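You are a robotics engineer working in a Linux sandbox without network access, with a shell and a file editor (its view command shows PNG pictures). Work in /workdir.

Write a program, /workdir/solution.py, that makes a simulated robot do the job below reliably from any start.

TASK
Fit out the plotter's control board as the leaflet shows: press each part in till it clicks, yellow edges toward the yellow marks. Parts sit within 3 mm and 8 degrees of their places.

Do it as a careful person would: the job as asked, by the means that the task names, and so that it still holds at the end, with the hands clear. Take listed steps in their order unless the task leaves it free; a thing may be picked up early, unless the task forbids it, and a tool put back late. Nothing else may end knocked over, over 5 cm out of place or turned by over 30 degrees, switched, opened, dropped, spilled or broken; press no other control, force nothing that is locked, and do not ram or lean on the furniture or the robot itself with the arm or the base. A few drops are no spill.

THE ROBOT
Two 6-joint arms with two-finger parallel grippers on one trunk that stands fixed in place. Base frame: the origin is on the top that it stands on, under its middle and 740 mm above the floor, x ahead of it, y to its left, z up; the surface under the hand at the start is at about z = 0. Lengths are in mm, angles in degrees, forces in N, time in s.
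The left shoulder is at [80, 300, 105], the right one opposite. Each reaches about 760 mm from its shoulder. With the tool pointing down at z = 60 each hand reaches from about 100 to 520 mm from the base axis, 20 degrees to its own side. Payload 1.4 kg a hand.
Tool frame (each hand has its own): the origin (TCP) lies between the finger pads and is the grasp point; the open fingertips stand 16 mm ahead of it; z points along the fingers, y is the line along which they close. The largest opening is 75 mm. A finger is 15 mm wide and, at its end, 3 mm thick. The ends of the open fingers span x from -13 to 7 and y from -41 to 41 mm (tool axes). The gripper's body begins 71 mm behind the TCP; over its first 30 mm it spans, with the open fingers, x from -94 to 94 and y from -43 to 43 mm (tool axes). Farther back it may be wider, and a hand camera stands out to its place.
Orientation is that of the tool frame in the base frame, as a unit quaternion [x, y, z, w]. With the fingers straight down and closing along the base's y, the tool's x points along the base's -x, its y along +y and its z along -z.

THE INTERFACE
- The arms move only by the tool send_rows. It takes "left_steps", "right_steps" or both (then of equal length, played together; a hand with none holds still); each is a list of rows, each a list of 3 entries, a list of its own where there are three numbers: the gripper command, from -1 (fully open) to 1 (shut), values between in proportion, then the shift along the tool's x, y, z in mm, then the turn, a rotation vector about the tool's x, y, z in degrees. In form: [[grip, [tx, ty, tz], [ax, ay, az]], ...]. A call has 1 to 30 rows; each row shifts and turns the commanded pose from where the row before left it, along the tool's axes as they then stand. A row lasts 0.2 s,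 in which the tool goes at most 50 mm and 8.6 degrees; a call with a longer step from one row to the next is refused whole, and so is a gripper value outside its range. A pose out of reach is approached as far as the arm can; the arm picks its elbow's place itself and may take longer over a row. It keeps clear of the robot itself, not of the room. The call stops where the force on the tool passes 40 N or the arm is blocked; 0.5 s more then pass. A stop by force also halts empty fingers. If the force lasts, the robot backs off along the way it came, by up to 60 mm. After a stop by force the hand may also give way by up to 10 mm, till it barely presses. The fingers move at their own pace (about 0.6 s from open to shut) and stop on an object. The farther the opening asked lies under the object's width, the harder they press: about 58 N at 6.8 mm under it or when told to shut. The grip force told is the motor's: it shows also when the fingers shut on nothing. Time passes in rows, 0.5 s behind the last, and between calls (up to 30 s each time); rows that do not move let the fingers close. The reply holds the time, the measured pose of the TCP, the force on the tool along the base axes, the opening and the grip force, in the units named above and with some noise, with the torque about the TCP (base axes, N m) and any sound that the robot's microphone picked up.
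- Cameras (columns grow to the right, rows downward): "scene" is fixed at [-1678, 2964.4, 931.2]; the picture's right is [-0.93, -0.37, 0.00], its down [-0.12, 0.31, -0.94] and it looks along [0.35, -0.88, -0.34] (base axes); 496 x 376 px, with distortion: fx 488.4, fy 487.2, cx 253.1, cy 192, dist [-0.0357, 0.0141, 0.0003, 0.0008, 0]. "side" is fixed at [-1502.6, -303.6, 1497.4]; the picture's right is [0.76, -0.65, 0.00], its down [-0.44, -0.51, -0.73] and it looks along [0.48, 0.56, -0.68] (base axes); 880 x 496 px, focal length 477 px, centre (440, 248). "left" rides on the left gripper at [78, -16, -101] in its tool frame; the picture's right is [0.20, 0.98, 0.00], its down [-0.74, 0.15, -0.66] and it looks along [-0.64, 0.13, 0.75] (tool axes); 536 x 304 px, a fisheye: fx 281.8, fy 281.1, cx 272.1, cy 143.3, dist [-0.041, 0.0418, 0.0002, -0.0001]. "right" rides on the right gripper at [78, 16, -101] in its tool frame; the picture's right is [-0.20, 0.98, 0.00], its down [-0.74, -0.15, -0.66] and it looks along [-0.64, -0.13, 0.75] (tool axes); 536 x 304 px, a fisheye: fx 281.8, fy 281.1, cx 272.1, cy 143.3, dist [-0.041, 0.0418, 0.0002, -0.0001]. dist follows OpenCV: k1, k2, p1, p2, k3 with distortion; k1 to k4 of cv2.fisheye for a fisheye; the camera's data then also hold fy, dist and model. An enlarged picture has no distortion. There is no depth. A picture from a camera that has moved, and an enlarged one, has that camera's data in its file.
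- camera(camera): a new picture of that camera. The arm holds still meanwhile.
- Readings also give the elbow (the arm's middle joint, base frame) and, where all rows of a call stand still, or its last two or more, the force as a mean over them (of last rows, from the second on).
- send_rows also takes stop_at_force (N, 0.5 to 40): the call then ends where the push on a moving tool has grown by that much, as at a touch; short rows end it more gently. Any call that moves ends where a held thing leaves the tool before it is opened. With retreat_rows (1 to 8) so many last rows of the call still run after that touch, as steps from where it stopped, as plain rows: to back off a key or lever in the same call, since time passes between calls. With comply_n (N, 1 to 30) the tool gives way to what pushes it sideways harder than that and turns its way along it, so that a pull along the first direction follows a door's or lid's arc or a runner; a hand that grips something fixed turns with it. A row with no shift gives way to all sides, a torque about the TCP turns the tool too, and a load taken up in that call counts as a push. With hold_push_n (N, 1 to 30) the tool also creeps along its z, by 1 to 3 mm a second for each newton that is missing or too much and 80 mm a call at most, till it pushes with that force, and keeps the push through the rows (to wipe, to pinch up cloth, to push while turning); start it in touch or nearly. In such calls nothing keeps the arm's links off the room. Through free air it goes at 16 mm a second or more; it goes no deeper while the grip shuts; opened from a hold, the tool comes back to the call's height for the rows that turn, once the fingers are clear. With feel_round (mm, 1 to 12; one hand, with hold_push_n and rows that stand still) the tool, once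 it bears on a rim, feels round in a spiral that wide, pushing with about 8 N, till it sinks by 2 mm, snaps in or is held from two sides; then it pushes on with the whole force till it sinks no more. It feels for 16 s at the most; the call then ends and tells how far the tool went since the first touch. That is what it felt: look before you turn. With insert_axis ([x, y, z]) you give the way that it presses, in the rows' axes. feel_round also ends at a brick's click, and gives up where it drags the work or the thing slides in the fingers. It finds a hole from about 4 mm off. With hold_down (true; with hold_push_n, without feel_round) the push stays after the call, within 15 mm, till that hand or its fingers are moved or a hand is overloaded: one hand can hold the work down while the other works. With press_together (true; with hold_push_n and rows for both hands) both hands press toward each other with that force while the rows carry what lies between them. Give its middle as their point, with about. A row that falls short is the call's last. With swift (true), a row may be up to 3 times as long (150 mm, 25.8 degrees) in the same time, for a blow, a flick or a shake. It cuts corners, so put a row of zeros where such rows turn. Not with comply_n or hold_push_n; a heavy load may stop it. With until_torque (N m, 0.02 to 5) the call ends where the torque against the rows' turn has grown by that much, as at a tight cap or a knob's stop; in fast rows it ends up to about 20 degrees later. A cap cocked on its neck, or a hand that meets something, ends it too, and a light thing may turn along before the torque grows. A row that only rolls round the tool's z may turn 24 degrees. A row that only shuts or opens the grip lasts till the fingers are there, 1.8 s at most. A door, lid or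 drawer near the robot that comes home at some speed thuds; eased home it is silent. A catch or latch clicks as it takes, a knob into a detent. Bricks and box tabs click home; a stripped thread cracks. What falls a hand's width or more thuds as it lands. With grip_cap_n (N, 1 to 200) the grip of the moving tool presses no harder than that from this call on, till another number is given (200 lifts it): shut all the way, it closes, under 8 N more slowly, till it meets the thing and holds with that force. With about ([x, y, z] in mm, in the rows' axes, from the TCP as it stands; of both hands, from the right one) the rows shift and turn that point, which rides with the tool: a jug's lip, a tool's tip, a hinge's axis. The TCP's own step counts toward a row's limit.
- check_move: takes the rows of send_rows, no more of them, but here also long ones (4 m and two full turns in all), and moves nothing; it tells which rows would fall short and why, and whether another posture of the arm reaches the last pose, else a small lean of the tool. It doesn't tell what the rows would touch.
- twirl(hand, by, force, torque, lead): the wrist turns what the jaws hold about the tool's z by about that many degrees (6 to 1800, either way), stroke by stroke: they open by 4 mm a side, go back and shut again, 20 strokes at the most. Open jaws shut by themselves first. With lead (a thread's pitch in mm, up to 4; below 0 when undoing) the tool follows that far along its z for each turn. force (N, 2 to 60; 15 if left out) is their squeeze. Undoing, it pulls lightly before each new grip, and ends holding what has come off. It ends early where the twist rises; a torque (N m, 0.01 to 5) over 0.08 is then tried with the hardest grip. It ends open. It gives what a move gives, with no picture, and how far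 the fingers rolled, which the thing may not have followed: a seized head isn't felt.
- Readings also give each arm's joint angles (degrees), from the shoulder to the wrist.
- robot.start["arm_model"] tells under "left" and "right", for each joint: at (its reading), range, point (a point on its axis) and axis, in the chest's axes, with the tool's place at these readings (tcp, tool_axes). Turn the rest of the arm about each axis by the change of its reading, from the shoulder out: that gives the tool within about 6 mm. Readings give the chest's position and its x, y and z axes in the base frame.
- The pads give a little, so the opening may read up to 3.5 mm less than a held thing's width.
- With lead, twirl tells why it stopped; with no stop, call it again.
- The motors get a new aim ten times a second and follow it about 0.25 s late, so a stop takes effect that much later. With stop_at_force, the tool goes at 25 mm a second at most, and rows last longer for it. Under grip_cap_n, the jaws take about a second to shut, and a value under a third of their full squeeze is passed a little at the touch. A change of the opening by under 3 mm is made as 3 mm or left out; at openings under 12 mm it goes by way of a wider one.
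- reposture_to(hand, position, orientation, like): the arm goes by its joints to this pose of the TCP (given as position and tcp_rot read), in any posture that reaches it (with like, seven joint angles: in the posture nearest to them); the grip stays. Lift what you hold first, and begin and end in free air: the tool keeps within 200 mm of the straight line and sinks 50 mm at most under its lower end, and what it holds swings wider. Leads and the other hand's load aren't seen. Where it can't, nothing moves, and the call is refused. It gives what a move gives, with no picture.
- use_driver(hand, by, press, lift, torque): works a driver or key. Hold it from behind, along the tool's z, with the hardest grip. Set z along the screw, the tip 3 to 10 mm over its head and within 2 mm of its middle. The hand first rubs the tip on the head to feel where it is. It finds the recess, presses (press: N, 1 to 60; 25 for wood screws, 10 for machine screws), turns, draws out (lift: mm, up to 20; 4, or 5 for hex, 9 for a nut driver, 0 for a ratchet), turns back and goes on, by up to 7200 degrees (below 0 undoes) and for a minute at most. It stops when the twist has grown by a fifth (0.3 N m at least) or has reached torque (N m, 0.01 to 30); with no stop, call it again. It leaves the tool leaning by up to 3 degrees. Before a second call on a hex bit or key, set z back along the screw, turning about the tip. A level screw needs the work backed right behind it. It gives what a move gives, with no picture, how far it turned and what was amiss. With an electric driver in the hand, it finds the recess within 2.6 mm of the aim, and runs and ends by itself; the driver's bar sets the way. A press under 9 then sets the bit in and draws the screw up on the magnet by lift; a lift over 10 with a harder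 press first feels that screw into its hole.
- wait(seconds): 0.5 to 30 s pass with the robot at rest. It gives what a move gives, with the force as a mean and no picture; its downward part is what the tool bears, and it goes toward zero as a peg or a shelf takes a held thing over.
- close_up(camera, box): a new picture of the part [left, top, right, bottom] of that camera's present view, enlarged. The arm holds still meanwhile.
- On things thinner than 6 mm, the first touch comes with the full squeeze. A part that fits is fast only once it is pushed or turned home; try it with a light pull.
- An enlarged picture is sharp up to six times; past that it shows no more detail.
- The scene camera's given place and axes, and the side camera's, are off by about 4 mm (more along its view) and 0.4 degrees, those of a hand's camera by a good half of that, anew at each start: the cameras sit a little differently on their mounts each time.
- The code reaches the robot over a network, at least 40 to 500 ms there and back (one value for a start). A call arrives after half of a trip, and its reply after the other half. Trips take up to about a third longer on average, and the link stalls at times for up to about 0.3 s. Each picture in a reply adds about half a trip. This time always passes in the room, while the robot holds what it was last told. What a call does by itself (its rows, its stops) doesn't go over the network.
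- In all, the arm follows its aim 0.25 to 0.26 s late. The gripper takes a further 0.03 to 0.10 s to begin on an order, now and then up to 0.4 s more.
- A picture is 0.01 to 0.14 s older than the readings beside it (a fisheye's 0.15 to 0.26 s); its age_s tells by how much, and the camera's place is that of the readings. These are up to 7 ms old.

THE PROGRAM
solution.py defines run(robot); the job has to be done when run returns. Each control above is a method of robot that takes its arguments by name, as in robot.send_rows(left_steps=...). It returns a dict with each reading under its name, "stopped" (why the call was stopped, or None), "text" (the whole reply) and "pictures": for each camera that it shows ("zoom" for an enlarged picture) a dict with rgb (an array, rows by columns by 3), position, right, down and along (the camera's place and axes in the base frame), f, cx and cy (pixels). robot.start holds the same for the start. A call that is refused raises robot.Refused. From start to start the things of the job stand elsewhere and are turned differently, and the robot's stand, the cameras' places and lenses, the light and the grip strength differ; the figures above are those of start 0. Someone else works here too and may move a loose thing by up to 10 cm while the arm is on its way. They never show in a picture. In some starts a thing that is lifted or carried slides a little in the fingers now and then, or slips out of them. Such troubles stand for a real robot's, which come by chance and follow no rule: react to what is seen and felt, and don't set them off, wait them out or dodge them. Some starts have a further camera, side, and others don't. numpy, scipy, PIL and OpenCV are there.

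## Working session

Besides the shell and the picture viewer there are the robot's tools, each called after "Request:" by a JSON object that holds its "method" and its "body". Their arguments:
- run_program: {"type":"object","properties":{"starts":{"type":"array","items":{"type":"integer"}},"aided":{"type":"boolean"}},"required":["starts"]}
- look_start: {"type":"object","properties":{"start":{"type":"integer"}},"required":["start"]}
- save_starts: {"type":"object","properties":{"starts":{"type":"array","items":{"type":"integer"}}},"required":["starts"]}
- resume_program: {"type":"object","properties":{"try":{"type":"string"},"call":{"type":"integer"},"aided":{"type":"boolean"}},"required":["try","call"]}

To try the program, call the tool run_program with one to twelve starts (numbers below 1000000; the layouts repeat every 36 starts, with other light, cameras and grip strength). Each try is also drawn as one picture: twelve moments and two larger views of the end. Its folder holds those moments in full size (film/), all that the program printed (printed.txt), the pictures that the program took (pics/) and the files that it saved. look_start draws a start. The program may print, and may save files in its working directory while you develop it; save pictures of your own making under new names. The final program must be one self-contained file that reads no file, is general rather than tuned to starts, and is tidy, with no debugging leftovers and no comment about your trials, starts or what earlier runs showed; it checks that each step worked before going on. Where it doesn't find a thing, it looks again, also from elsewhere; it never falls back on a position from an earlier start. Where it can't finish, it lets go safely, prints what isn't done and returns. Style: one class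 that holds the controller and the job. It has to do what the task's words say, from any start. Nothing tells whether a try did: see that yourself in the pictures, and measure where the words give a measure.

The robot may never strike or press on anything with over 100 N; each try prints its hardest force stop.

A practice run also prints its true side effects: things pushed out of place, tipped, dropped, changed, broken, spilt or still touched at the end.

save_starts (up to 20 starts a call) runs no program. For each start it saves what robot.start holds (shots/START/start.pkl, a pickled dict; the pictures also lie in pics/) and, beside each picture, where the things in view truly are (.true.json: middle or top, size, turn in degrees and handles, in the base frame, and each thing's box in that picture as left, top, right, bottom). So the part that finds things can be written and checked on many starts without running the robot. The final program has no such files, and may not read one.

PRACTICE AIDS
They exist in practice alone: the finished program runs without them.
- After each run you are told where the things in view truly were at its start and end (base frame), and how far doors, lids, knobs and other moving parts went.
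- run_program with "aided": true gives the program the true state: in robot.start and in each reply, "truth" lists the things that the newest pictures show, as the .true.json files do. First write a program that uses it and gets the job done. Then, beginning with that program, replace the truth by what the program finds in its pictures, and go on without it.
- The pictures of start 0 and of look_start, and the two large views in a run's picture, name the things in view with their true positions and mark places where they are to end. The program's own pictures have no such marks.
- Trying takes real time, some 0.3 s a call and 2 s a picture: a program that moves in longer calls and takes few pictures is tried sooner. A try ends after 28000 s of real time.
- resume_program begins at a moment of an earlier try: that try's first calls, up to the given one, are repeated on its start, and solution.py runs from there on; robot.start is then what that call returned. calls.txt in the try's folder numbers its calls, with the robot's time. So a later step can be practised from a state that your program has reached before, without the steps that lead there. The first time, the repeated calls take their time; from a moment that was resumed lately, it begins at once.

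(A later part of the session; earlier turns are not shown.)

Request:
{"method": "run_program", "body": {"starts": [0,1,2,3], "aided": true}}

```text
start 0: the program crashed; ended at 44 s after 35 calls; force stops 0; side effects: none; picture: runs/027_start0/film.png
truly, at the start (base frame, mm): controller module middle [492.0, 237.0, 9.0], turned 74.0 degrees; display module middle [405.0, 40.0, 19.0], turned -113.0 degrees; stepper driver module middle [389.0, 356.0, 12.0], turned -61.0 degrees; stepper driver module middle [440.0, 201.0, 13.0], turned 96.0 degrees; purple fuse middle [273.0, 173.0, 2.0], turned -68.0 degrees; relay middle [482.0, -123.0, 8.0], turned 90.0 degrees; motor plug middle [363.0, -248.0, 12.0], turned 179.0 degrees; motor plug middle [505.0, -215.0, 7.0], turned -147.0 degrees; motor plug middle [224.0, -257.0, 7.0], turned 29.0 degrees; parts holder middle [341.0, 334.0, 8.0], turned -96.0 degrees; parts holder middle [334.0, -214.0, 8.0], turned -92.0 degrees; leaflet middle [658.0, 79.0, 133.0], turned -91.0 degrees
truly, at the end (base frame, mm): controller module middle [492.0, 237.0, 9.0], turned 74.0 degrees; display module middle [405.0, 40.0, 17.0], turned -113.0 degrees; stepper driver module middle [389.0, 356.0, 12.0], turned -61.0 degrees; stepper driver module middle [440.0, 201.0, 13.0], turned 96.0 degrees; purple fuse middle [273.0, 173.0, 2.0], turned -68.0 degrees; relay middle [482.0, -123.0, 8.0], turned 90.0 degrees; motor plug middle [363.0, -248.0, 12.0], turned 179.0 degrees; motor plug middle [505.0, -215.0, 7.0], turned -147.0 degrees; motor plug middle [224.0, -257.0, 7.0], turned 29.0 degrees; power plug middle [201.0, -115.0, 6.0], turned -20.0 degrees; leaflet middle [658.0, 79.0, 133.0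], turned -91.0 degrees; parts holder middle [334.0, -214.0, 8.0], turned -92.0 degrees; parts holder middle [341.0, 334.0, 8.0], turned -96.0 degrees
Traceback (most recent call last):
  File "solution.py", line 29, in run
    f.anchor(h); f.set_width(h,way.width+8); p.hand=None; f.glide(h,shift(0,0,50)@f.tool(h)); f.park(h)
                                                          ~~~~~~~^^^^^^^^^^^^^^^^^^^^^^^^^^^
  File "/workdir/dev/main.py", line 1159, in glide
    raise Setback('the pose is out of reach')
main.Setback: the pose is out of reach

start 1: the program crashed; ended at 16 s after 7 calls; force stops 0; side effects: none; picture: runs/027_start1/film.png
truly, at the start (base frame, mm): controller module middle [377.0, -157.0, 20.0], turned 37.0 degrees; display module middle [581.0, -356.0, 8.0], turned -18.0 degrees; stepper driver module middle [335.0, 318.0, 13.0], turned 119.0 degrees; stepper driver module middle [453.0, -13.0, 13.0], turned 110.0 degrees; purple fuse middle [464.0, 87.0, 2.0], turned -132.0 degrees; relay middle [164.0, -177.0, 8.0], turned -11.0 degrees; motor plug middle [453.0, -233.0, 7.0], turned 147.0 degrees; motor plug middle [434.0, -309.0, 7.0], turned -78.0 degrees; motor plug middle [485.0, -485.0, 7.0], turned -6.0 degrees; power plug middle [329.0, -244.0, 11.0], turned 88.0 degrees; menu knob middle [480.0, -129.0, 9.0], turned 80.0 degrees; parts holder middle [315.0, -390.0, 8.0], turned -90.0 degrees; parts holder middle [315.0, 150.0, 8.0], turned -90.0 degrees; leaflet middle [647.0, -30.0, 133.0], turned -93.0 degrees
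truly, at the end (base frame, mm): controller module middle [377.0, -157.0, 20.0], turned 37.0 degrees; display module middle [581.0, -356.0, 8.0], turned -18.0 degrees; stepper driver module middle [335.0, 318.0, 13.0], turned 119.0 degrees; stepper driver module middle [453.0, -13.0, 13.0], turned 110.0 degrees; purple fuse middle [464.0, 87.0, 2.0], turned -132.0 degrees; relay middle [164.0, -177.0, 8.0], turned -11.0 degrees; motor plug middle [453.0, -233.0, 7.0], turned 147.0 degrees; motor plug middle [485.0, -485.0, 7.0], turned -6.0 degrees; power plug middle [329.0, -244.0, 11.0], turned 88.0 degrees; menu knob middle [480.0, -129.0, 9.0], turned 80.0 degrees; parts holder middle [315.0, 150.0, 8.0], turned -90.0 degrees; leaflet middle [647.0, -30.0, 133.0], turned -93.0 degrees
Traceback (most recent call last):
  File "solution.py", line 12, in run
    f.track(h,p,2,1); f.glide(h,shift(0,0,14)@p.T@way.tool); f.track(h,p,.7,.4); f.glide(h,p.T@way.tool,5,.5); f.clasp(h,p,way)
    ~~~~~~~^^^^^^^^^
  File "/workdir/dev/harness.py", line 74, in track
    try: super().track(hand,p,*a)
         ~~~~~~~~~~~~~^^^^^^^^^^^
  File "/workdir/dev/main.py", line 1617, in track
    raise Setback('the part is not where it was')
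main.Setback: the part is not where it was

start 2: the program crashed; ended at 17 s after 7 calls; force stops 0; side effects: none; picture: runs/027_start2/film.png
truly, at the start (base frame, mm): controller module middle [156.0, -64.0, 9.0], turned 172.0 degrees; display module middle [455.0, -63.0, 8.0], turned 164.0 degrees; stepper driver module middle [301.0, -53.0, 23.0], turned 70.0 degrees; stepper driver module middle [314.0, 342.0, 13.0], turned -81.0 degrees; purple fuse middle [430.0, 100.0, 2.0], turned -128.0 degrees; relay middle [229.0, -254.0, 15.0], turned 82.0 degrees; motor plug middle [314.0, -8.0, 21.0], turned 119.0 degrees; motor plug middle [432.0, -257.0, 7.0], turned 29.0 degrees; motor plug middle [432.0, -355.0, 7.0], turned 60.0 degrees; power plug middle [369.0, -248.0, 6.0], turned 58.0 degrees; menu knob middle [346.0, -443.0, 9.0], turned -78.0 degrees; parts holder middle [315.0, 200.0, 8.0], turned -90.0 degrees; parts holder middle [231.0, -336.0, 8.0], turned -98.0 degrees; leaflet middle [642.0, -92.0, 133.0], turned -93.0 degrees
truly, at the end (base frame, mm): controller module middle [156.0, -64.0, 9.0], turned 172.0 degrees; display module middle [455.0, -63.0, 8.0], turned 164.0 degrees; stepper driver module middle [301.0, -53.0, 23.0], turned 70.0 degrees; stepper driver module middle [314.0, 342.0, 13.0], turned -81.0 degrees; purple fuse middle [430.0, 100.0, 2.0], turned -128.0 degrees; relay middle [229.0, -254.0, 15.0], turned 82.0 degrees; motor plug middle [314.0, -8.0, 21.0], turned 119.0 degrees; motor plug middle [432.0, -257.0, 7.0], turned 29.0 degrees; motor plug middle [432.0, -355.0, 7.0], turned 60.0 degrees; power plug middle [369.0, -248.0, 6.0], turned 58.0 degrees; menu knob middle [346.0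, -443.0, 9.0], turned -78.0 degrees; parts holder middle [315.0, 200.0, 8.0], turned -90.0 degrees; leaflet middle [642.0, -92.0, 133.0], turned -93.0 degrees; parts holder middle [231.0, -336.0, 8.0], turned -98.0 degrees
Traceback (most recent call last):
  File "solution.py", line 12, in run
    f.track(h,p,2,1); f.glide(h,shift(0,0,14)@p.T@way.tool); f.track(h,p,.7,.4); f.glide(h,p.T@way.tool,5,.5); f.clasp(h,p,way)
    ~~~~~~~^^^^^^^^^
  File "/workdir/dev/harness.py", line 74, in track
    try: super().track(hand,p,*a)
         ~~~~~~~~~~~~~^^^^^^^^^^^
  File "/workdir/dev/main.py", line 1617, in track
    raise Setback('the part is not where it was')
main.Setback: the part is not where it was

start 3: the program crashed; ended at 15 s after 7 calls; force stops 0; side effects: none; picture: runs/027_start3/film.png
truly, at the start (base frame, mm): controller module middle [293.0, 189.0, 9.0], turned 95.0 degrees; display module middle [349.0, -134.0, 8.0], turned -106.0 degrees; stepper driver module middle [344.0, 160.0, 11.0], turned 89.0 degrees; stepper driver module middle [437.0, 378.0, 13.0], turned 147.0 degrees; relay middle [398.0, -153.0, 8.0], turned 11.0 degrees; motor plug middle [413.0, -331.0, 7.0], turned 6.0 degrees; motor plug middle [307.0, -62.0, 21.0], turned 27.0 degrees; motor plug middle [462.0, -158.0, 7.0], turned 176.0 degrees; power plug middle [445.0, 37.0, 6.0], turned -70.0 degrees; menu knob middle [462.0, 129.0, 9.0], turned 111.0 degrees; parts holder middle [315.0, 300.0, 8.0], turned -90.0 degrees; parts holder middle [315.0, -240.0, 8.0], turned -90.0 degrees; leaflet middle [638.0, 63.0, 133.0], turned -95.0 degrees
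truly, at the end (base frame, mm): controller module middle [293.0, 189.0, 9.0], turned 95.0 degrees; display module middle [349.0, -134.0, 8.0], turned -106.0 degrees; stepper driver module middle [344.0, 160.0, 11.0], turned 89.0 degrees; stepper driver module middle [437.0, 378.0, 13.0], turned 147.0 degrees; relay middle [398.0, -153.0, 8.0], turned 11.0 degrees; motor plug middle [413.0, -331.0, 7.0], turned 6.0 degrees; motor plug middle [307.0, -62.0, 21.0], turned 27.0 degrees; motor plug middle [462.0, -158.0, 7.0], turned 176.0 degrees; power plug middle [445.0, 37.0, 6.0], turned -70.0 degrees; menu knob middle [462.0, 129.0, 9.0], turned 111.0 degrees; leaflet middle [638.0, 63.0, 133.0], turned -95.0 degrees; parts holder middle [315.0, 300.0, 8.0], turned -90.0 degrees; parts holder middle [315.0, -240.0, 8.0], turned -90.0 degrees
Traceback (most recent call last):
  File "solution.py", line 12, in run
    f.track(h,p,2,1); f.glide(h,shift(0,0,14)@p.T@way.tool); f.track(h,p,.7,.4); f.glide(h,p.T@way.tool,5,.5); f.clasp(h,p,way)
    ~~~~~~~^^^^^^^^^
  File "/workdir/dev/harness.py", line 74, in track
    try: super().track(hand,p,*a)
         ~~~~~~~~~~~~~^^^^^^^^^^^
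  File "/workdir/dev/main.py", line 1617, in track
    raise Setback('the part is not where it was')
main.Setback: the part is not where it was
```

```bash
cd /workdir; for i in 0 1 2 3; do grep -v track runs/027_start$i/log.txt | cut -d']' -f2- | cut -c1-170; done
```

```text
 PART display [403  38  19] up[-0. -0.  1.] low 10.7 y3.0 | d[-2 -2  0] tilt 0 yaw -113.0 [-6.8 78.5  2.4] right 35.650001525878906 12.663202955409426 [-0.4 -0.9 -0. ]
     clasp w 34.8/35.7 err [-0.6 -0.5 -1.4 -0.4  0.1  0.2]
   >> right hand out of reach, approached as far as the arm can: row 2 (row 2: joint 6 at its end (1 is at the shoulder); short by 1.0 mm and 5.0 degrees)
 twist [0, 0, 0, 0, 0, 15] moved [ 1.  -0.4 -0.2  1.6 -1.   3.9] F [3.5, 6.6, -0.1] w 35.2 [([405.0, 40.0, 17.0], -113.0, 1)]
 twist [0, 0, 0, 0, 0, -15] moved [-0.7 -0.1  0.2 -2.9  2.3 -4. ] F [-1.0, -8.0, -6.8] w 35.2 [([405.0, 40.0, 17.0], -113.0, 1)]
 twist [0, 0, 0, 0, 0, 0] moved [-1.6  0.7  1.4  0.2  0.3  1.6] F [4.5, 6.2, -1.2] w 34.8 [([405.0, 40.0, 17.0], -113.0, 1)]
 slide [np.float64(20.0), np.float64(0.0), np.float64(0.0), 0, 0, 0] moved [ 1.1 -0.7  1.   0.4  3.6  1.5] F [-7.6, -6.3, -4.8] w 34.8 
 slide [np.float64(45.0), np.float64(0.0), np.float64(0.0), 0, 0, 0] moved [ 2.8 -1.3  0.9 -0.3  8.6  1.6] F [-12.3, -8.1, -2.4] w 34.8 [([405.0, 40.0, 17.0], -113.0, 1)]
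 slide [np.float64(0.0), np.float64(0.0), np.float64(0.0), 0, 0, 0] moved [-1.6  1.2  2.  -0.1  0.8  3.1] F [6.8, 9.2, -0.5] w 34.8 
 pull [0, 0, 20, 0, 0, 0] moved [-2.2  0.3  2.4 -0.4  1.8  3.1] F [-1.5, -4.5, -12.2] w 34.8 
 pull [0, 0, 35, 0, 0, 0] moved [-2.   0.6  3.1 -0.4  3.7  3.1] F [-0.7, -5.9, -17.2] w 34.8 
 pull [0, 0, 50, 0, 0, 0] moved [-1.6  0.9  4.3 -0.9  5.2  2.7] F [-0.5, -7.4, -21.5] w 34.8 [([405.0, 40.0, 17.0], -113.0, 1)]
 pull [0, 0, 60, 0, 0, 0] moved [-1.5  0.9  4.9 -1.5  6.   2.6] F [0.0, -6.2, -23.1] w 34.8 [([405.0, 40.0, 17.0], -113.0, 1)]
   >> stopped in row 3 (right hand): the held thing left the tool
 pull [0, 0, 70, 0, 0, 0] moved [-1.4  8.1 85.1  1.  -0.2  5.5] F [-1.2, -1.7, -0.2] w 0.0 [([405.0, 40.0, 17.0], -113.0, 1)]
 PART display [403  38  19] up[-0. -0.  1.] low 10.7 y3.0 | d[-2 -2  0] tilt 0 yaw -113.0 [-6.8 78.5  2.4] right 35.650001525878906 12.663202955409426 [-0.4 -0.9 -0. ]
 PART display [403  38  19] up[-0. -0.  1.] low 10.7 y3.0 | d[-2 -2  0] tilt 0 yaw -113.0 [-6.8 78.5  2.4] right 35.650001525878906 12.663202955409426 [-0.4 -0.9 -0. ]
 PART display [403  38  19] up[-0. -0.  1.] low 10.7 y3.0 | d[-2 -2  0] tilt 0 yaw -113.0 [-6.8 78.5  2.4] right 35.650001525878906 12.663202955409426 [-0.4 -0.9 -0. ]
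```

```bash
cd /workdir && wc -l src/*.py dev/*.py && cat solution.py
```

```text
   254 src/a_geom.py
   100 src/b_shape.py
     6 src/build.py
    37 src/c_view.py
   195 src/d_seeing.py
   153 src/e_things.py
   189 src/g_search.py
    96 src/h_grasp.py
   195 src/m_arm.py
   120 src/n_look.py
   189 src/o_survey.py
   186 src/p_parts.py
   127 src/q_fit.py
     2 src/z_run.py
    11 dev/an1.py
    37 dev/an2.py
    27 dev/an3.py
    16 dev/an4.py
    14 dev/an5.py
    12 dev/an6.py
    49 dev/bundle.py
    14 dev/byname.py
    25 dev/calib.py
    12 dev/colfit.py
    26 dev/colours.py
    45 dev/dv.py
    61 dev/ex.py
    54 dev/exp_insert.py
    19 dev/fitb3.py
    54 dev/fitboard.py
    13 dev/fitboard2.py
    24 dev/fitparts.py
   120 dev/harness.py
    49 dev/kin.py
    13 dev/label.py
  1874 dev/main.py
    16 dev/mv.py
    31 dev/parts0.py
    35 dev/parts1.py
    19 dev/rect.py
     8 dev/run_full.py
     7 dev/run_survey.py
    56 dev/search0.py
    10 dev/show.py
    31 dev/survey_sel.py
    10 dev/sv.py
    20 dev/t1.py
    14 dev/t10.py
    15 dev/t11.py
    18 dev/t12.py
     9 dev/t2.py
    48 dev/t3.py
    17 dev/t4.py
    10 dev/t5.py
     8 dev/t6.py
    17 dev/t7.py
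     5 dev/t8.py
    21 dev/t9.py
   137 dev/vis0.py
  4980 total
import sys; sys.path.insert(0,'/workdir/dev')
from harness import *
def run(robot):
    f=surveyed(robot)
    for p in list(f.parts):
        loc=carry(inv(f.board),middle(p))
        if not(p.T[2,2]>.9 and abs(loc[0])<125 and abs(loc[1])<88 and lowest(p.shape,p.T)>5): continue
        ways=grasps(p.kind); best=min(((c.min(),h,c.argmin()) for h in SIDE for c in [3*ways.cost+f.access(h,p.shape,p.T,ways,7,f.things(p))]))
        if not np.isfinite(best[0]): f.log('no grasp',f.pp(p)); continue
        h=best[1]; way=some(ways,best[2]); f.log('PART',f.pp(p),loc,h,way.width,best[0],(p.T@way.tool)[:3,1])
        f.park(OTHER[h]); f.set_width(h,way.width+9); f.travel(h,backward(f.arm[h],shift(0,0,50)@p.T@way.tool))
        f.track(h,p,2,1); f.glide(h,shift(0,0,14)@p.T@way.tool); f.track(h,p,.7,.4); f.glide(h,p.T@way.tool,5,.5); f.clasp(h,p,way)
        T0=f.tool(h); q0=f.command[h].copy(); C0=forward(f.arm[h],q0)
        def go(step,w,look=False):
            ok=f.send(h,[backward(f.arm[h],nudge(C0,np.array(step,float),10*Z))]*3,20)
            t=''
            if look:
                f.picture(h,middle(p),35); t=[(u['centre'],u['yaw'],u.get('tilt')) for u in f.last_truth if NAMES.get(u['name'])==p.kind and norm(u['centre']-middle(p))<50]
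            d=difference(f.tool(h),T0,10*Z); f.log(w,step,'moved',d,'F',f.readings[h+'_force'],'w',f.width(h),t); return ok,d
        free=False
        for a in (15,-15,0):
            ok,d=go([0,0,0,0,0,a],'twist',True)
        out=f.board[:3,1]*np.sign(loc[1]) if 75-abs(loc[1])<112-abs(loc[0]) else f.board[:3,0]*np.sign(loc[0])
        for a in (20,45,0):
            ok,d=go([*(a*out).round(),0,0,0],'slide',a==45)
        for z in (20,35,50,60,70,80):
            ok,d=go([0,0,z,0,0,0],'pull',z>40)
            if not ok or d[2]>15: break
        f.anchor(h); f.set_width(h,way.width+8); p.hand=None; f.glide(h,shift(0,0,50)@f.tool(h)); f.park(h)
```

```bash
cd /workdir && cat src/a_geom.py src/b_shape.py src/c_view.py
```

```text
"""Fits the loose parts into the plotter's control board with two arms and their hand cameras.

Lengths are in mm and angles in degrees. Poses are 4 x 4 matrices.
"""
import itertools
from collections import Counter
from contextlib import suppress
from functools import lru_cache, partial
from types import SimpleNamespace as Record

import cv2
import numpy as np
from scipy.optimize import least_squares
from scipy.spatial import ConvexHull
from scipy.spatial.transform import Rotation

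# ---------------------------------------------------------------- poses

X, Y, Z = np.eye(3)


def norm(v):
    return np.linalg.norm(v, axis=-1)


def unit(v):
    return v / (norm(v)[..., None] + 1e-12)


def pose(rotation=np.eye(3), position=(0, 0, 0)):
    rotation, position = np.asarray(rotation, float), np.asarray(position, float)
    T = np.zeros(np.broadcast_shapes(rotation.shape[:-2], position.shape[:-1]) + (4, 4))
    T[..., :3, :3], T[..., :3, 3], T[..., 3, 3] = rotation, position, 1
    return T


def shift(*position):
    return pose(position=position[0] if len(position) == 1 else position)


def turn(axis, angle):
    """Rotation about coordinate axis 0, 1 or 2."""
    a = np.radians(angle)
    i, j = (axis + 1) % 3, (axis + 2) % 3
    T = np.zeros(np.shape(a) + (4, 4))
    T[..., axis, axis] = T[..., 3, 3] = 1
    T[..., i, i] = T[..., j, j] = np.cos(a)
    T[..., j, i], T[..., i, j] = np.sin(a), -np.sin(a)
    return T


def spin(vector):
    return pose(Rotation.from_rotvec(vector, degrees=True).as_matrix())


def twist(T):
    return Rotation.from_matrix(T[..., :3, :3]).as_rotvec(degrees=True)


def inv(T):
    R = np.swapaxes(T[..., :3, :3], -1, -2)
    return pose(R, -(R @ T[..., :3, 3:])[..., 0])


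def carry(T, points):
    """Points of a frame, seen from the frame that it stands in."""
    if np.ndim(points) == 1:
        return T[..., :3, :3] @ points + T[..., :3, 3]
    return points @ np.swapaxes(T[..., :3, :3], -1, -2) + T[..., None, :3, 3]


def nudge(T, step, about):
    """T shifted by step[:3] and turned by step[3:] about one of its own points."""
    centre = carry(T, about)
    return shift(centre + step[:3]) @ spin(step[3:]) @ shift(-centre) @ T


def difference(T, U, about=np.zeros(3)):
    """The step that nudges U to T."""
    return np.concatenate([carry(T, about) - carry(U, about), twist(T @ inv(U))], -1)


def facing(direction):
    """A rotation whose z axis lies along direction."""
    z = unit(np.asarray(direction, float))
    x = unit(np.cross(Y if abs(z[1]) < .99 else X, z))
    return pose(np.array([x, np.cross(z, x), z]).T)


def directions(count):
    k = np.arange(count) + .5
    z, a = 1 - 2 * k / count, k * np.pi * (3 - 5 ** .5)
    return np.c_[np.sqrt(1 - z * z) * np.cos(a), np.sqrt(1 - z * z) * np.sin(a), z]


def grid(*axes):
    return np.stack(np.meshgrid(*axes, indexing='ij'), -1).reshape(-1, len(axes))


# ---------------------------------------------------------------- convex solids

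FACES = 12


def solid(corners):
    """The outward planes of the convex hull of some corners."""
    planes = np.unique(ConvexHull(corners).equations.round(5), axis=0)
    return np.resize(planes, (FACES, 4))


def cuboid(low, high):
    return np.resize(np.r_[np.c_[np.eye(3), -np.array(high)], np.c_[-np.eye(3), low]], (FACES, 4))


def placed(T, solids):
    return solids @ inv(T)


def gap(points, solids):
    """Distance of each point from the nearest solid; never too large, and negative inside."""
    flat = np.reshape(points, (-1, 3)).astype('f4')
    nearest = np.full(len(flat), 999, 'f4')
    for planes in np.asarray(solids, 'f4'):
        np.minimum(nearest, (planes[:, :3] @ flat.T + planes[:, 3:]).max(0), out=nearest)
    return nearest.reshape(np.shape(points)[:-1])


def hidden(eye, points, solids, margin=0.):
    """Which points have a solid between them and the eye."""
    behind = np.zeros(len(points), bool)
    for planes in solids:
        start, rate = planes[:, :3] @ eye + planes[:, 3] - margin, planes[:, :3] @ (points - eye).T + 1e-9
        t = -start[:, None] / rate
        enter, leave = np.where(rate < 0, t, 0).max(0), np.where(rate > 0, t, 1).min(0)
        behind |= np.maximum(enter, 0) < np.minimum(leave, 1)
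    return behind


# ---------------------------------------------------------------- the robot

SIDE = {'left': 1, 'right': -1}
OTHER = {'left': 'right', 'right': 'left'}
LOW = np.array([-148., -88, 2, -88, 2, -118])
HIGH = np.array([173., 118, 175, 88, 178, 118])
FLANGE = pose([[0, 0, 1], [0, 1, 0], [-1, 0, 0]], (166.3, 0, -44))
OPEN = 75.
TIP = 15.6


def arm_model(hand, errors=np.zeros(14)):
    """An arm with given errors: its joints' offsets, the give of three joints under load, and its base's shift and tilt."""
    return Record(hand=hand, side=SIDE[hand], errors=errors,
                  base=shift(errors[9:12] + (60, 300 * SIDE[hand], 105)) @ spin([*errors[12:], 0]))


def misreading(arm, joints):
    """How far the joints truly stand from their readings."""
    lean, fore, pitch = np.moveaxis(np.radians(np.cumsum(joints[..., 1:4], -1) - (0, 107, 90)), -1, 0)
    loads = np.cumsum([1.3 * np.cos(pitch), 4.3 * np.cos(fore), 7.1 * np.sin(lean)], 0)[::-1]
    return arm.errors[:6] + np.moveaxis(loads, 0, -1) * arm.errors[6:9] @ np.eye(6)[1:4]


def links(arm, joints):
    """Frames of the upper arm, forearm, wrist and tool."""
    s, q = arm.side, np.moveaxis(joints + misreading(arm, joints), -1, 0)
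    upper = arm.base @ turn(2, -s * q[0]) @ shift(20, 0, 0) @ turn(1, q[1])
    fore = upper @ shift(0, 0, 264) @ turn(1, q[2] - 90)
    wrist = fore @ shift(245, 0, 60) @ turn(1, q[3])
    tool = wrist @ shift(74, 0, 0) @ turn(2, s * (q[4] - 90)) @ turn(0, -s * q[5]) @ FLANGE
    return upper, fore, wrist, tool


def forward(arm, joints):
    return links(arm, joints)[3]


def backward(arm, T):
    """Joint readings for tool poses; NaN where the arm is too short."""
    s, flange = arm.side, inv(arm.base) @ T @ inv(FLANGE)
    x, y, z = np.moveaxis(flange[..., :3, 3], -1, 0)
    heading = np.degrees(np.arctan2(y, x))
    M = turn(2, -heading) @ flange
    yaw = np.degrees(np.arcsin(np.clip(M[..., 1, 0], -1, 1)))
    pitch = np.arctan2(-M[..., 2, 0], M[..., 0, 0])
    pitch += 2 * np.pi * (pitch < -1.75)
    roll = np.degrees(np.arctan2(-M[..., 1, 2], M[..., 1, 1]))
    r, z = np.hypot(x, y) - 20 - 74 * np.cos(pitch), z + 74 * np.sin(pitch)
    cosine = (264 ** 2 + r * r + z * z - 245 ** 2 - 60 ** 2) / (2 * 264 * np.hypot(r, z))
    lean = np.arctan2(r, z) - np.arccos(np.where(np.abs(cosine) > 1, np.nan, cosine))
    fore = np.arctan2(264 * np.cos(lean) - z, r - 264 * np.sin(lean)) + np.arctan2(60, 245)
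    lean, fore, pitch = np.degrees([lean, fore, pitch])
    true = np.stack([-s * heading, lean, fore - lean + 90, pitch - fore, 90 + s * yaw, -s * roll], -1)
    return true - misreading(arm, true - misreading(arm, true - arm.errors[:6]))


def slack(arm, joints):
    """How far the joints are from their limits; negative out of reach."""
    error = misreading(arm, joints)
    return np.nan_to_num(np.minimum(joints + np.minimum(error, 0) - LOW, HIGH - joints - np.maximum(error, 0)).min(-1), nan=-99)


def jacobian(arm, joints):
    """Tool shift and turn for one degree of each joint."""
    return difference(forward(arm, joints + .01 * np.eye(6)), forward(arm, joints)).T / .01


def paced(arm, start, goal, speed):
    """Rows along a straight line of joint angles, none longer than speed."""
    tools = forward(arm, np.linspace(start, goal, 21))
    steps = inv(tools[:-1]) @ tools[1:]
    count = int(20 * max(norm(steps[:, :3, 3]).max() / speed, norm(twist(steps)).max() / 8)) + 1
    return np.linspace(start, goal, count + 1)[1:]


FINGER = [(15.6, -5, 2.9), (-12, -27.5, 7.8), (-31, -52, 15.8), (-56, -96, 27), (-66, -96, 27)]


def finger_corners(width, sections):
    """Corners of a finger between sections given as z, rear x and thickness."""
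    return np.array([(x, width / 2 + y, z) for z, rear, thick in sections for x in (6.8, rear) for y in (0, thick)])


@lru_cache(None)
def gripper_solids(hand, width):
    fingers = [solid(finger_corners(width, FINGER[k:k + 2]) * (1, s, 1)) for k in range(4) for s in (1, -1)]
    y = -18 * SIDE[hand]
    body = [cuboid((-96, -43, -92), (13, 43, -64)), cuboid((-96, -31, -170), (-13, 31, -92)),
            cuboid((-13, y - 12, -132), (80, y + 12, -110)), cuboid((72, y - 20, -138), (112, y + 20, -96))]
    return np.array(fingers + body)


@lru_cache(None)
def finger_points(width):
    """Points on both fingers, closest together at their ends."""
    z = np.r_[TIP:4:-2, 4:-16:-4, -16:-67:-10]
    rear, thick = (np.interp(-z, [-f[0] for f in FINGER], [f[k] for f in FINGER]) for k in (1, 2))
    points = np.array([(x, width / 2 + y, z[i]) for i in range(len(z))
                       for x in np.linspace(6.8, rear[i], 6) for y in (0, thick[i])])
    return np.r_[points, points * (1, -1, 1)]


@lru_cache(None)
def body_points(hand):
    y = -18 * SIDE[hand]
    return np.r_[grid(np.linspace(-96, 13, 5), (-43, 0, 43), (-64, -92)), grid((-96, -13), (-31, 31), (-115, -150)),
                 grid((20, 50), (y,), (-120,)), grid((72, 112), (y - 20, y + 20), (-96, -138))]


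def arm_points(arm, joints):
    """Points along the middle of the arm's links."""
    upper, fore, wrist, tool = links(arm, joints)
    along = np.linspace(0, 1, 6)[:, None]
    return np.concatenate([carry(upper, along * (0, 0, 264)), carry(fore, along * (205, 0, 0) + (40, 0, 60)),
                           carry(wrist, along[::5] * (74, 0, 0)), carry(tool, np.array([(-44., 0, -125)]))], -2)
# ---------------------------------------------------------------- shapes made of blocks

# Looks of each material after white balance on the bench top: how common it is, the mean of
# (log brightness, red minus blue, green excess) and the six entries of the spread's Cholesky factor.
LOOKS = {
#LOOKS
}
MATERIALS = [*LOOKS, 'metal', 'pins', 'none']
M = Record(**{name: index for index, name in enumerate(MATERIALS)})


def span(middle, size):
    return middle - size / 2, middle + size / 2


def block(material, x, y, z, bevel=0., axis=-1):
    """A box, or a cylinder along the given axis; an extent is two ends or a centred size."""
    return MATERIALS.index(material), [span(0, e) if np.isscalar(e) else e for e in (x, y, z)], bevel, axis


CREASE, FLAT, CURVED = range(3)


def block_edges(low, high, bevel, axis, step):
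    """Samples of a block's edges: point, tangent, the two faces' normals, rounding and sort."""
    middle, half, axes = (low + high) / 2, (high - low) / 2 - bevel, np.eye(3)
    flat = half.min() + bevel < .03

    def spaced(length):
        count = int(max(length, 0) / step + .5)
        return (np.arange(count) + .5) / max(count, 1) * 2 - 1

    if axis >= 0:
        along, u, v, radius = axes[axis], axes[axis - 1], axes[axis - 2], half[axis - 1]
        for a in np.pi * spaced(2 * np.pi * radius):
            out = np.cos(a) * u + np.sin(a) * v
            for s in (1,) if flat else (1, -1):
                yield middle + radius * out + s * half * along, np.cross(along, out), s * along, out, bevel, int(flat)
        for a, s in itertools.product(spaced(2 * half[axis]), (1, -1)):
            yield middle + a * half * along, s * along, u, v, radius + bevel, CURVED
        return
    for k, s, t in itertools.product(range(3), (1, -1), (1, -1)):
        if not (flat and (s if half[k - 1] < half[k - 2] else t) < 0):
            u, v = s * axes[k - 1], t * axes[k - 2]
            for a in spaced(2 * half[k] - .6):
                yield middle + half * (u + v) + a * (half[k] - .3) * axes[k], axes[k], u, v, bevel, int(flat)


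def make_shape(blocks, step):
    material, extent, bevel, axis = map(np.array, zip(*blocks))
    low, high = extent[..., 0].astype(float), extent[..., 1].astype(float)
    samples = [(*edge, k) for k in range(len(blocks)) if material[k] != M.pins
               for edge in block_edges(low[k], high[k], bevel[k], axis[k], step)]
    edges = Record(**dict(zip(('point', 'tangent', 'u', 'v', 'rounding', 'sort', 'block'), map(np.array, zip(*samples)))))
    bulky = (high - low).min(1) > .6
    centre = (low.min(0) + high.max(0)) / 2
    return Record(material=np.append(material, M.none), low=low, high=high, axis=axis, edges=edges, centre=centre,
                  radius=norm(high.max(0) - centre), solids=np.array([*map(cuboid, low[bulky], high[bulky])]),
                  corners=np.concatenate([grid(*e) for e in extent[bulky]]))


def cast(shape, eye, rays, skip=None):
    """For each ray: how far along it the shape is met, which block (-1 for none) and which face."""
    rays = np.where(np.abs(rays) < 1e-6, 1e-6, rays).astype('f4')
    low, high = (shape.low - eye).astype('f4'), (shape.high - eye).astype('f4')
    a, b = low.T[:, None] / rays.T[..., None], high.T[:, None] / rays.T[..., None]
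    enter, leave = np.minimum(a, b), np.maximum(a, b)
    for k in np.nonzero(shape.axis >= 0)[0]:
        across = [shape.axis[k] - 1, shape.axis[k] - 2]
        (x, y), (dx, dy), radius = (low + high)[k, across] / 2, rays[:, across].T, (high - low)[k, across[0]] / 2
        square = dx * dx + dy * dy
        middle, depth = (dx * x + dy * y) / square, radius ** 2 / square - ((dx * y - dy * x) / square) ** 2
        depth = np.sign(depth) * np.sqrt(np.abs(depth))
        enter[across, :, k], leave[across, :, k] = middle - depth, middle + depth
    near, each = enter.max(0), np.arange(len(rays))
    near[(near > leave.min(0)) | (near < 0)] = np.inf
    if skip is not None:
        near[each, skip] = np.inf
    first = near.argmin(1)
    return near[each, first], np.where(np.isfinite(near[each, first]), first, -1), enter[:, each, first].argmax(0)


def outline(shape, eye, wanted=None):
    """The edge samples that show from an eye in the shape's frame, with the materials on both sides."""
    e = shape.edges
    toward = unit(eye - e.point)
    a, b = (e.u * toward).sum(1) > 0, (e.v * toward).sum(1) > 0
    out = np.cross(e.tangent, toward)
    shows = (a | b | (e.sort != CREASE)) & (norm(out) > .15)
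    out = unit(out) * np.where(e.sort == CURVED, 1, np.sign((out * (e.u + e.v)).sum(1)))[:, None]
    point = e.point + e.rounding[:, None] * np.where((a & b & (e.sort == CREASE))[:, None], (e.u + e.v) * .5 ** .5, out)
    i = np.nonzero(shows if wanted is None else shows & wanted(point))[0]
    i = i[cast(shape, eye, point[i] - eye, e.block[i])[0] > 1 - .25 / norm(point[i] - eye)]
    beyond = .35 + .42 * (e.rounding * (e.sort != CURVED))[i, None]
    _, inner, inner_face = cast(shape, eye, point[i] - eye - .35 * out[i])
    _, outer, outer_face = cast(shape, eye, point[i] - eye + beyond * out[i])
    inner, outer = shape.material[inner], shape.material[outer]
    keep = ((inner != outer) | (inner_face != outer_face)) & (inner != M.pins) & (outer != M.pins)
    i = i[keep]
    return Record(index=i, point=point[i], tangent=e.tangent[i], out=out[i], inner=inner[keep], outer=outer[keep])
# ---------------------------------------------------------------- pictures

WIDTH, HEIGHT = 536, 304


def camera_pose(picture):
    axes = np.array([picture['right'], picture['down'], picture['along']]).T
    return pose(Rotation.from_matrix(axes).as_matrix(), picture['position'])


def lens_of(picture):
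    return Record(focal=np.array([picture['f'], picture.get('fy', picture['f'])]), bend=picture.get('dist'),
                  centre=np.array([picture['cx'], picture['cy']]) - .5, size=np.array(picture['rgb'].shape[1::-1]))


def pixels(lens, points):
    """Where points given in the camera's frame fall in the picture."""
    if lens.bend is None:
        return lens.focal * points[..., :2] / np.maximum(points[..., 2:], 1) + lens.centre
    out = norm(points[..., :2]) + 1e-9
    angle = np.arctan2(out, points[..., 2])
    bent = angle * (1 + angle ** 2 * np.polyval(lens.bend[::-1], angle ** 2))
    return lens.focal * (bent / out)[..., None] * points[..., :2] + lens.centre


def project(view, points):
    return pixels(view.lens, carry(inv(view.eye), points))


def within(lens, uv, border=0):
    return ((uv >= border) & (uv <= lens.size - 1 - border)).all(-1)


def sample(image, uv):
    """The picture's values at pixels given as rows by columns by 2."""
    uv = uv.astype('f4')
    return cv2.remap(image, uv[..., 0], uv[..., 1], cv2.INTER_LINEAR, borderMode=cv2.BORDER_REPLICATE)
```

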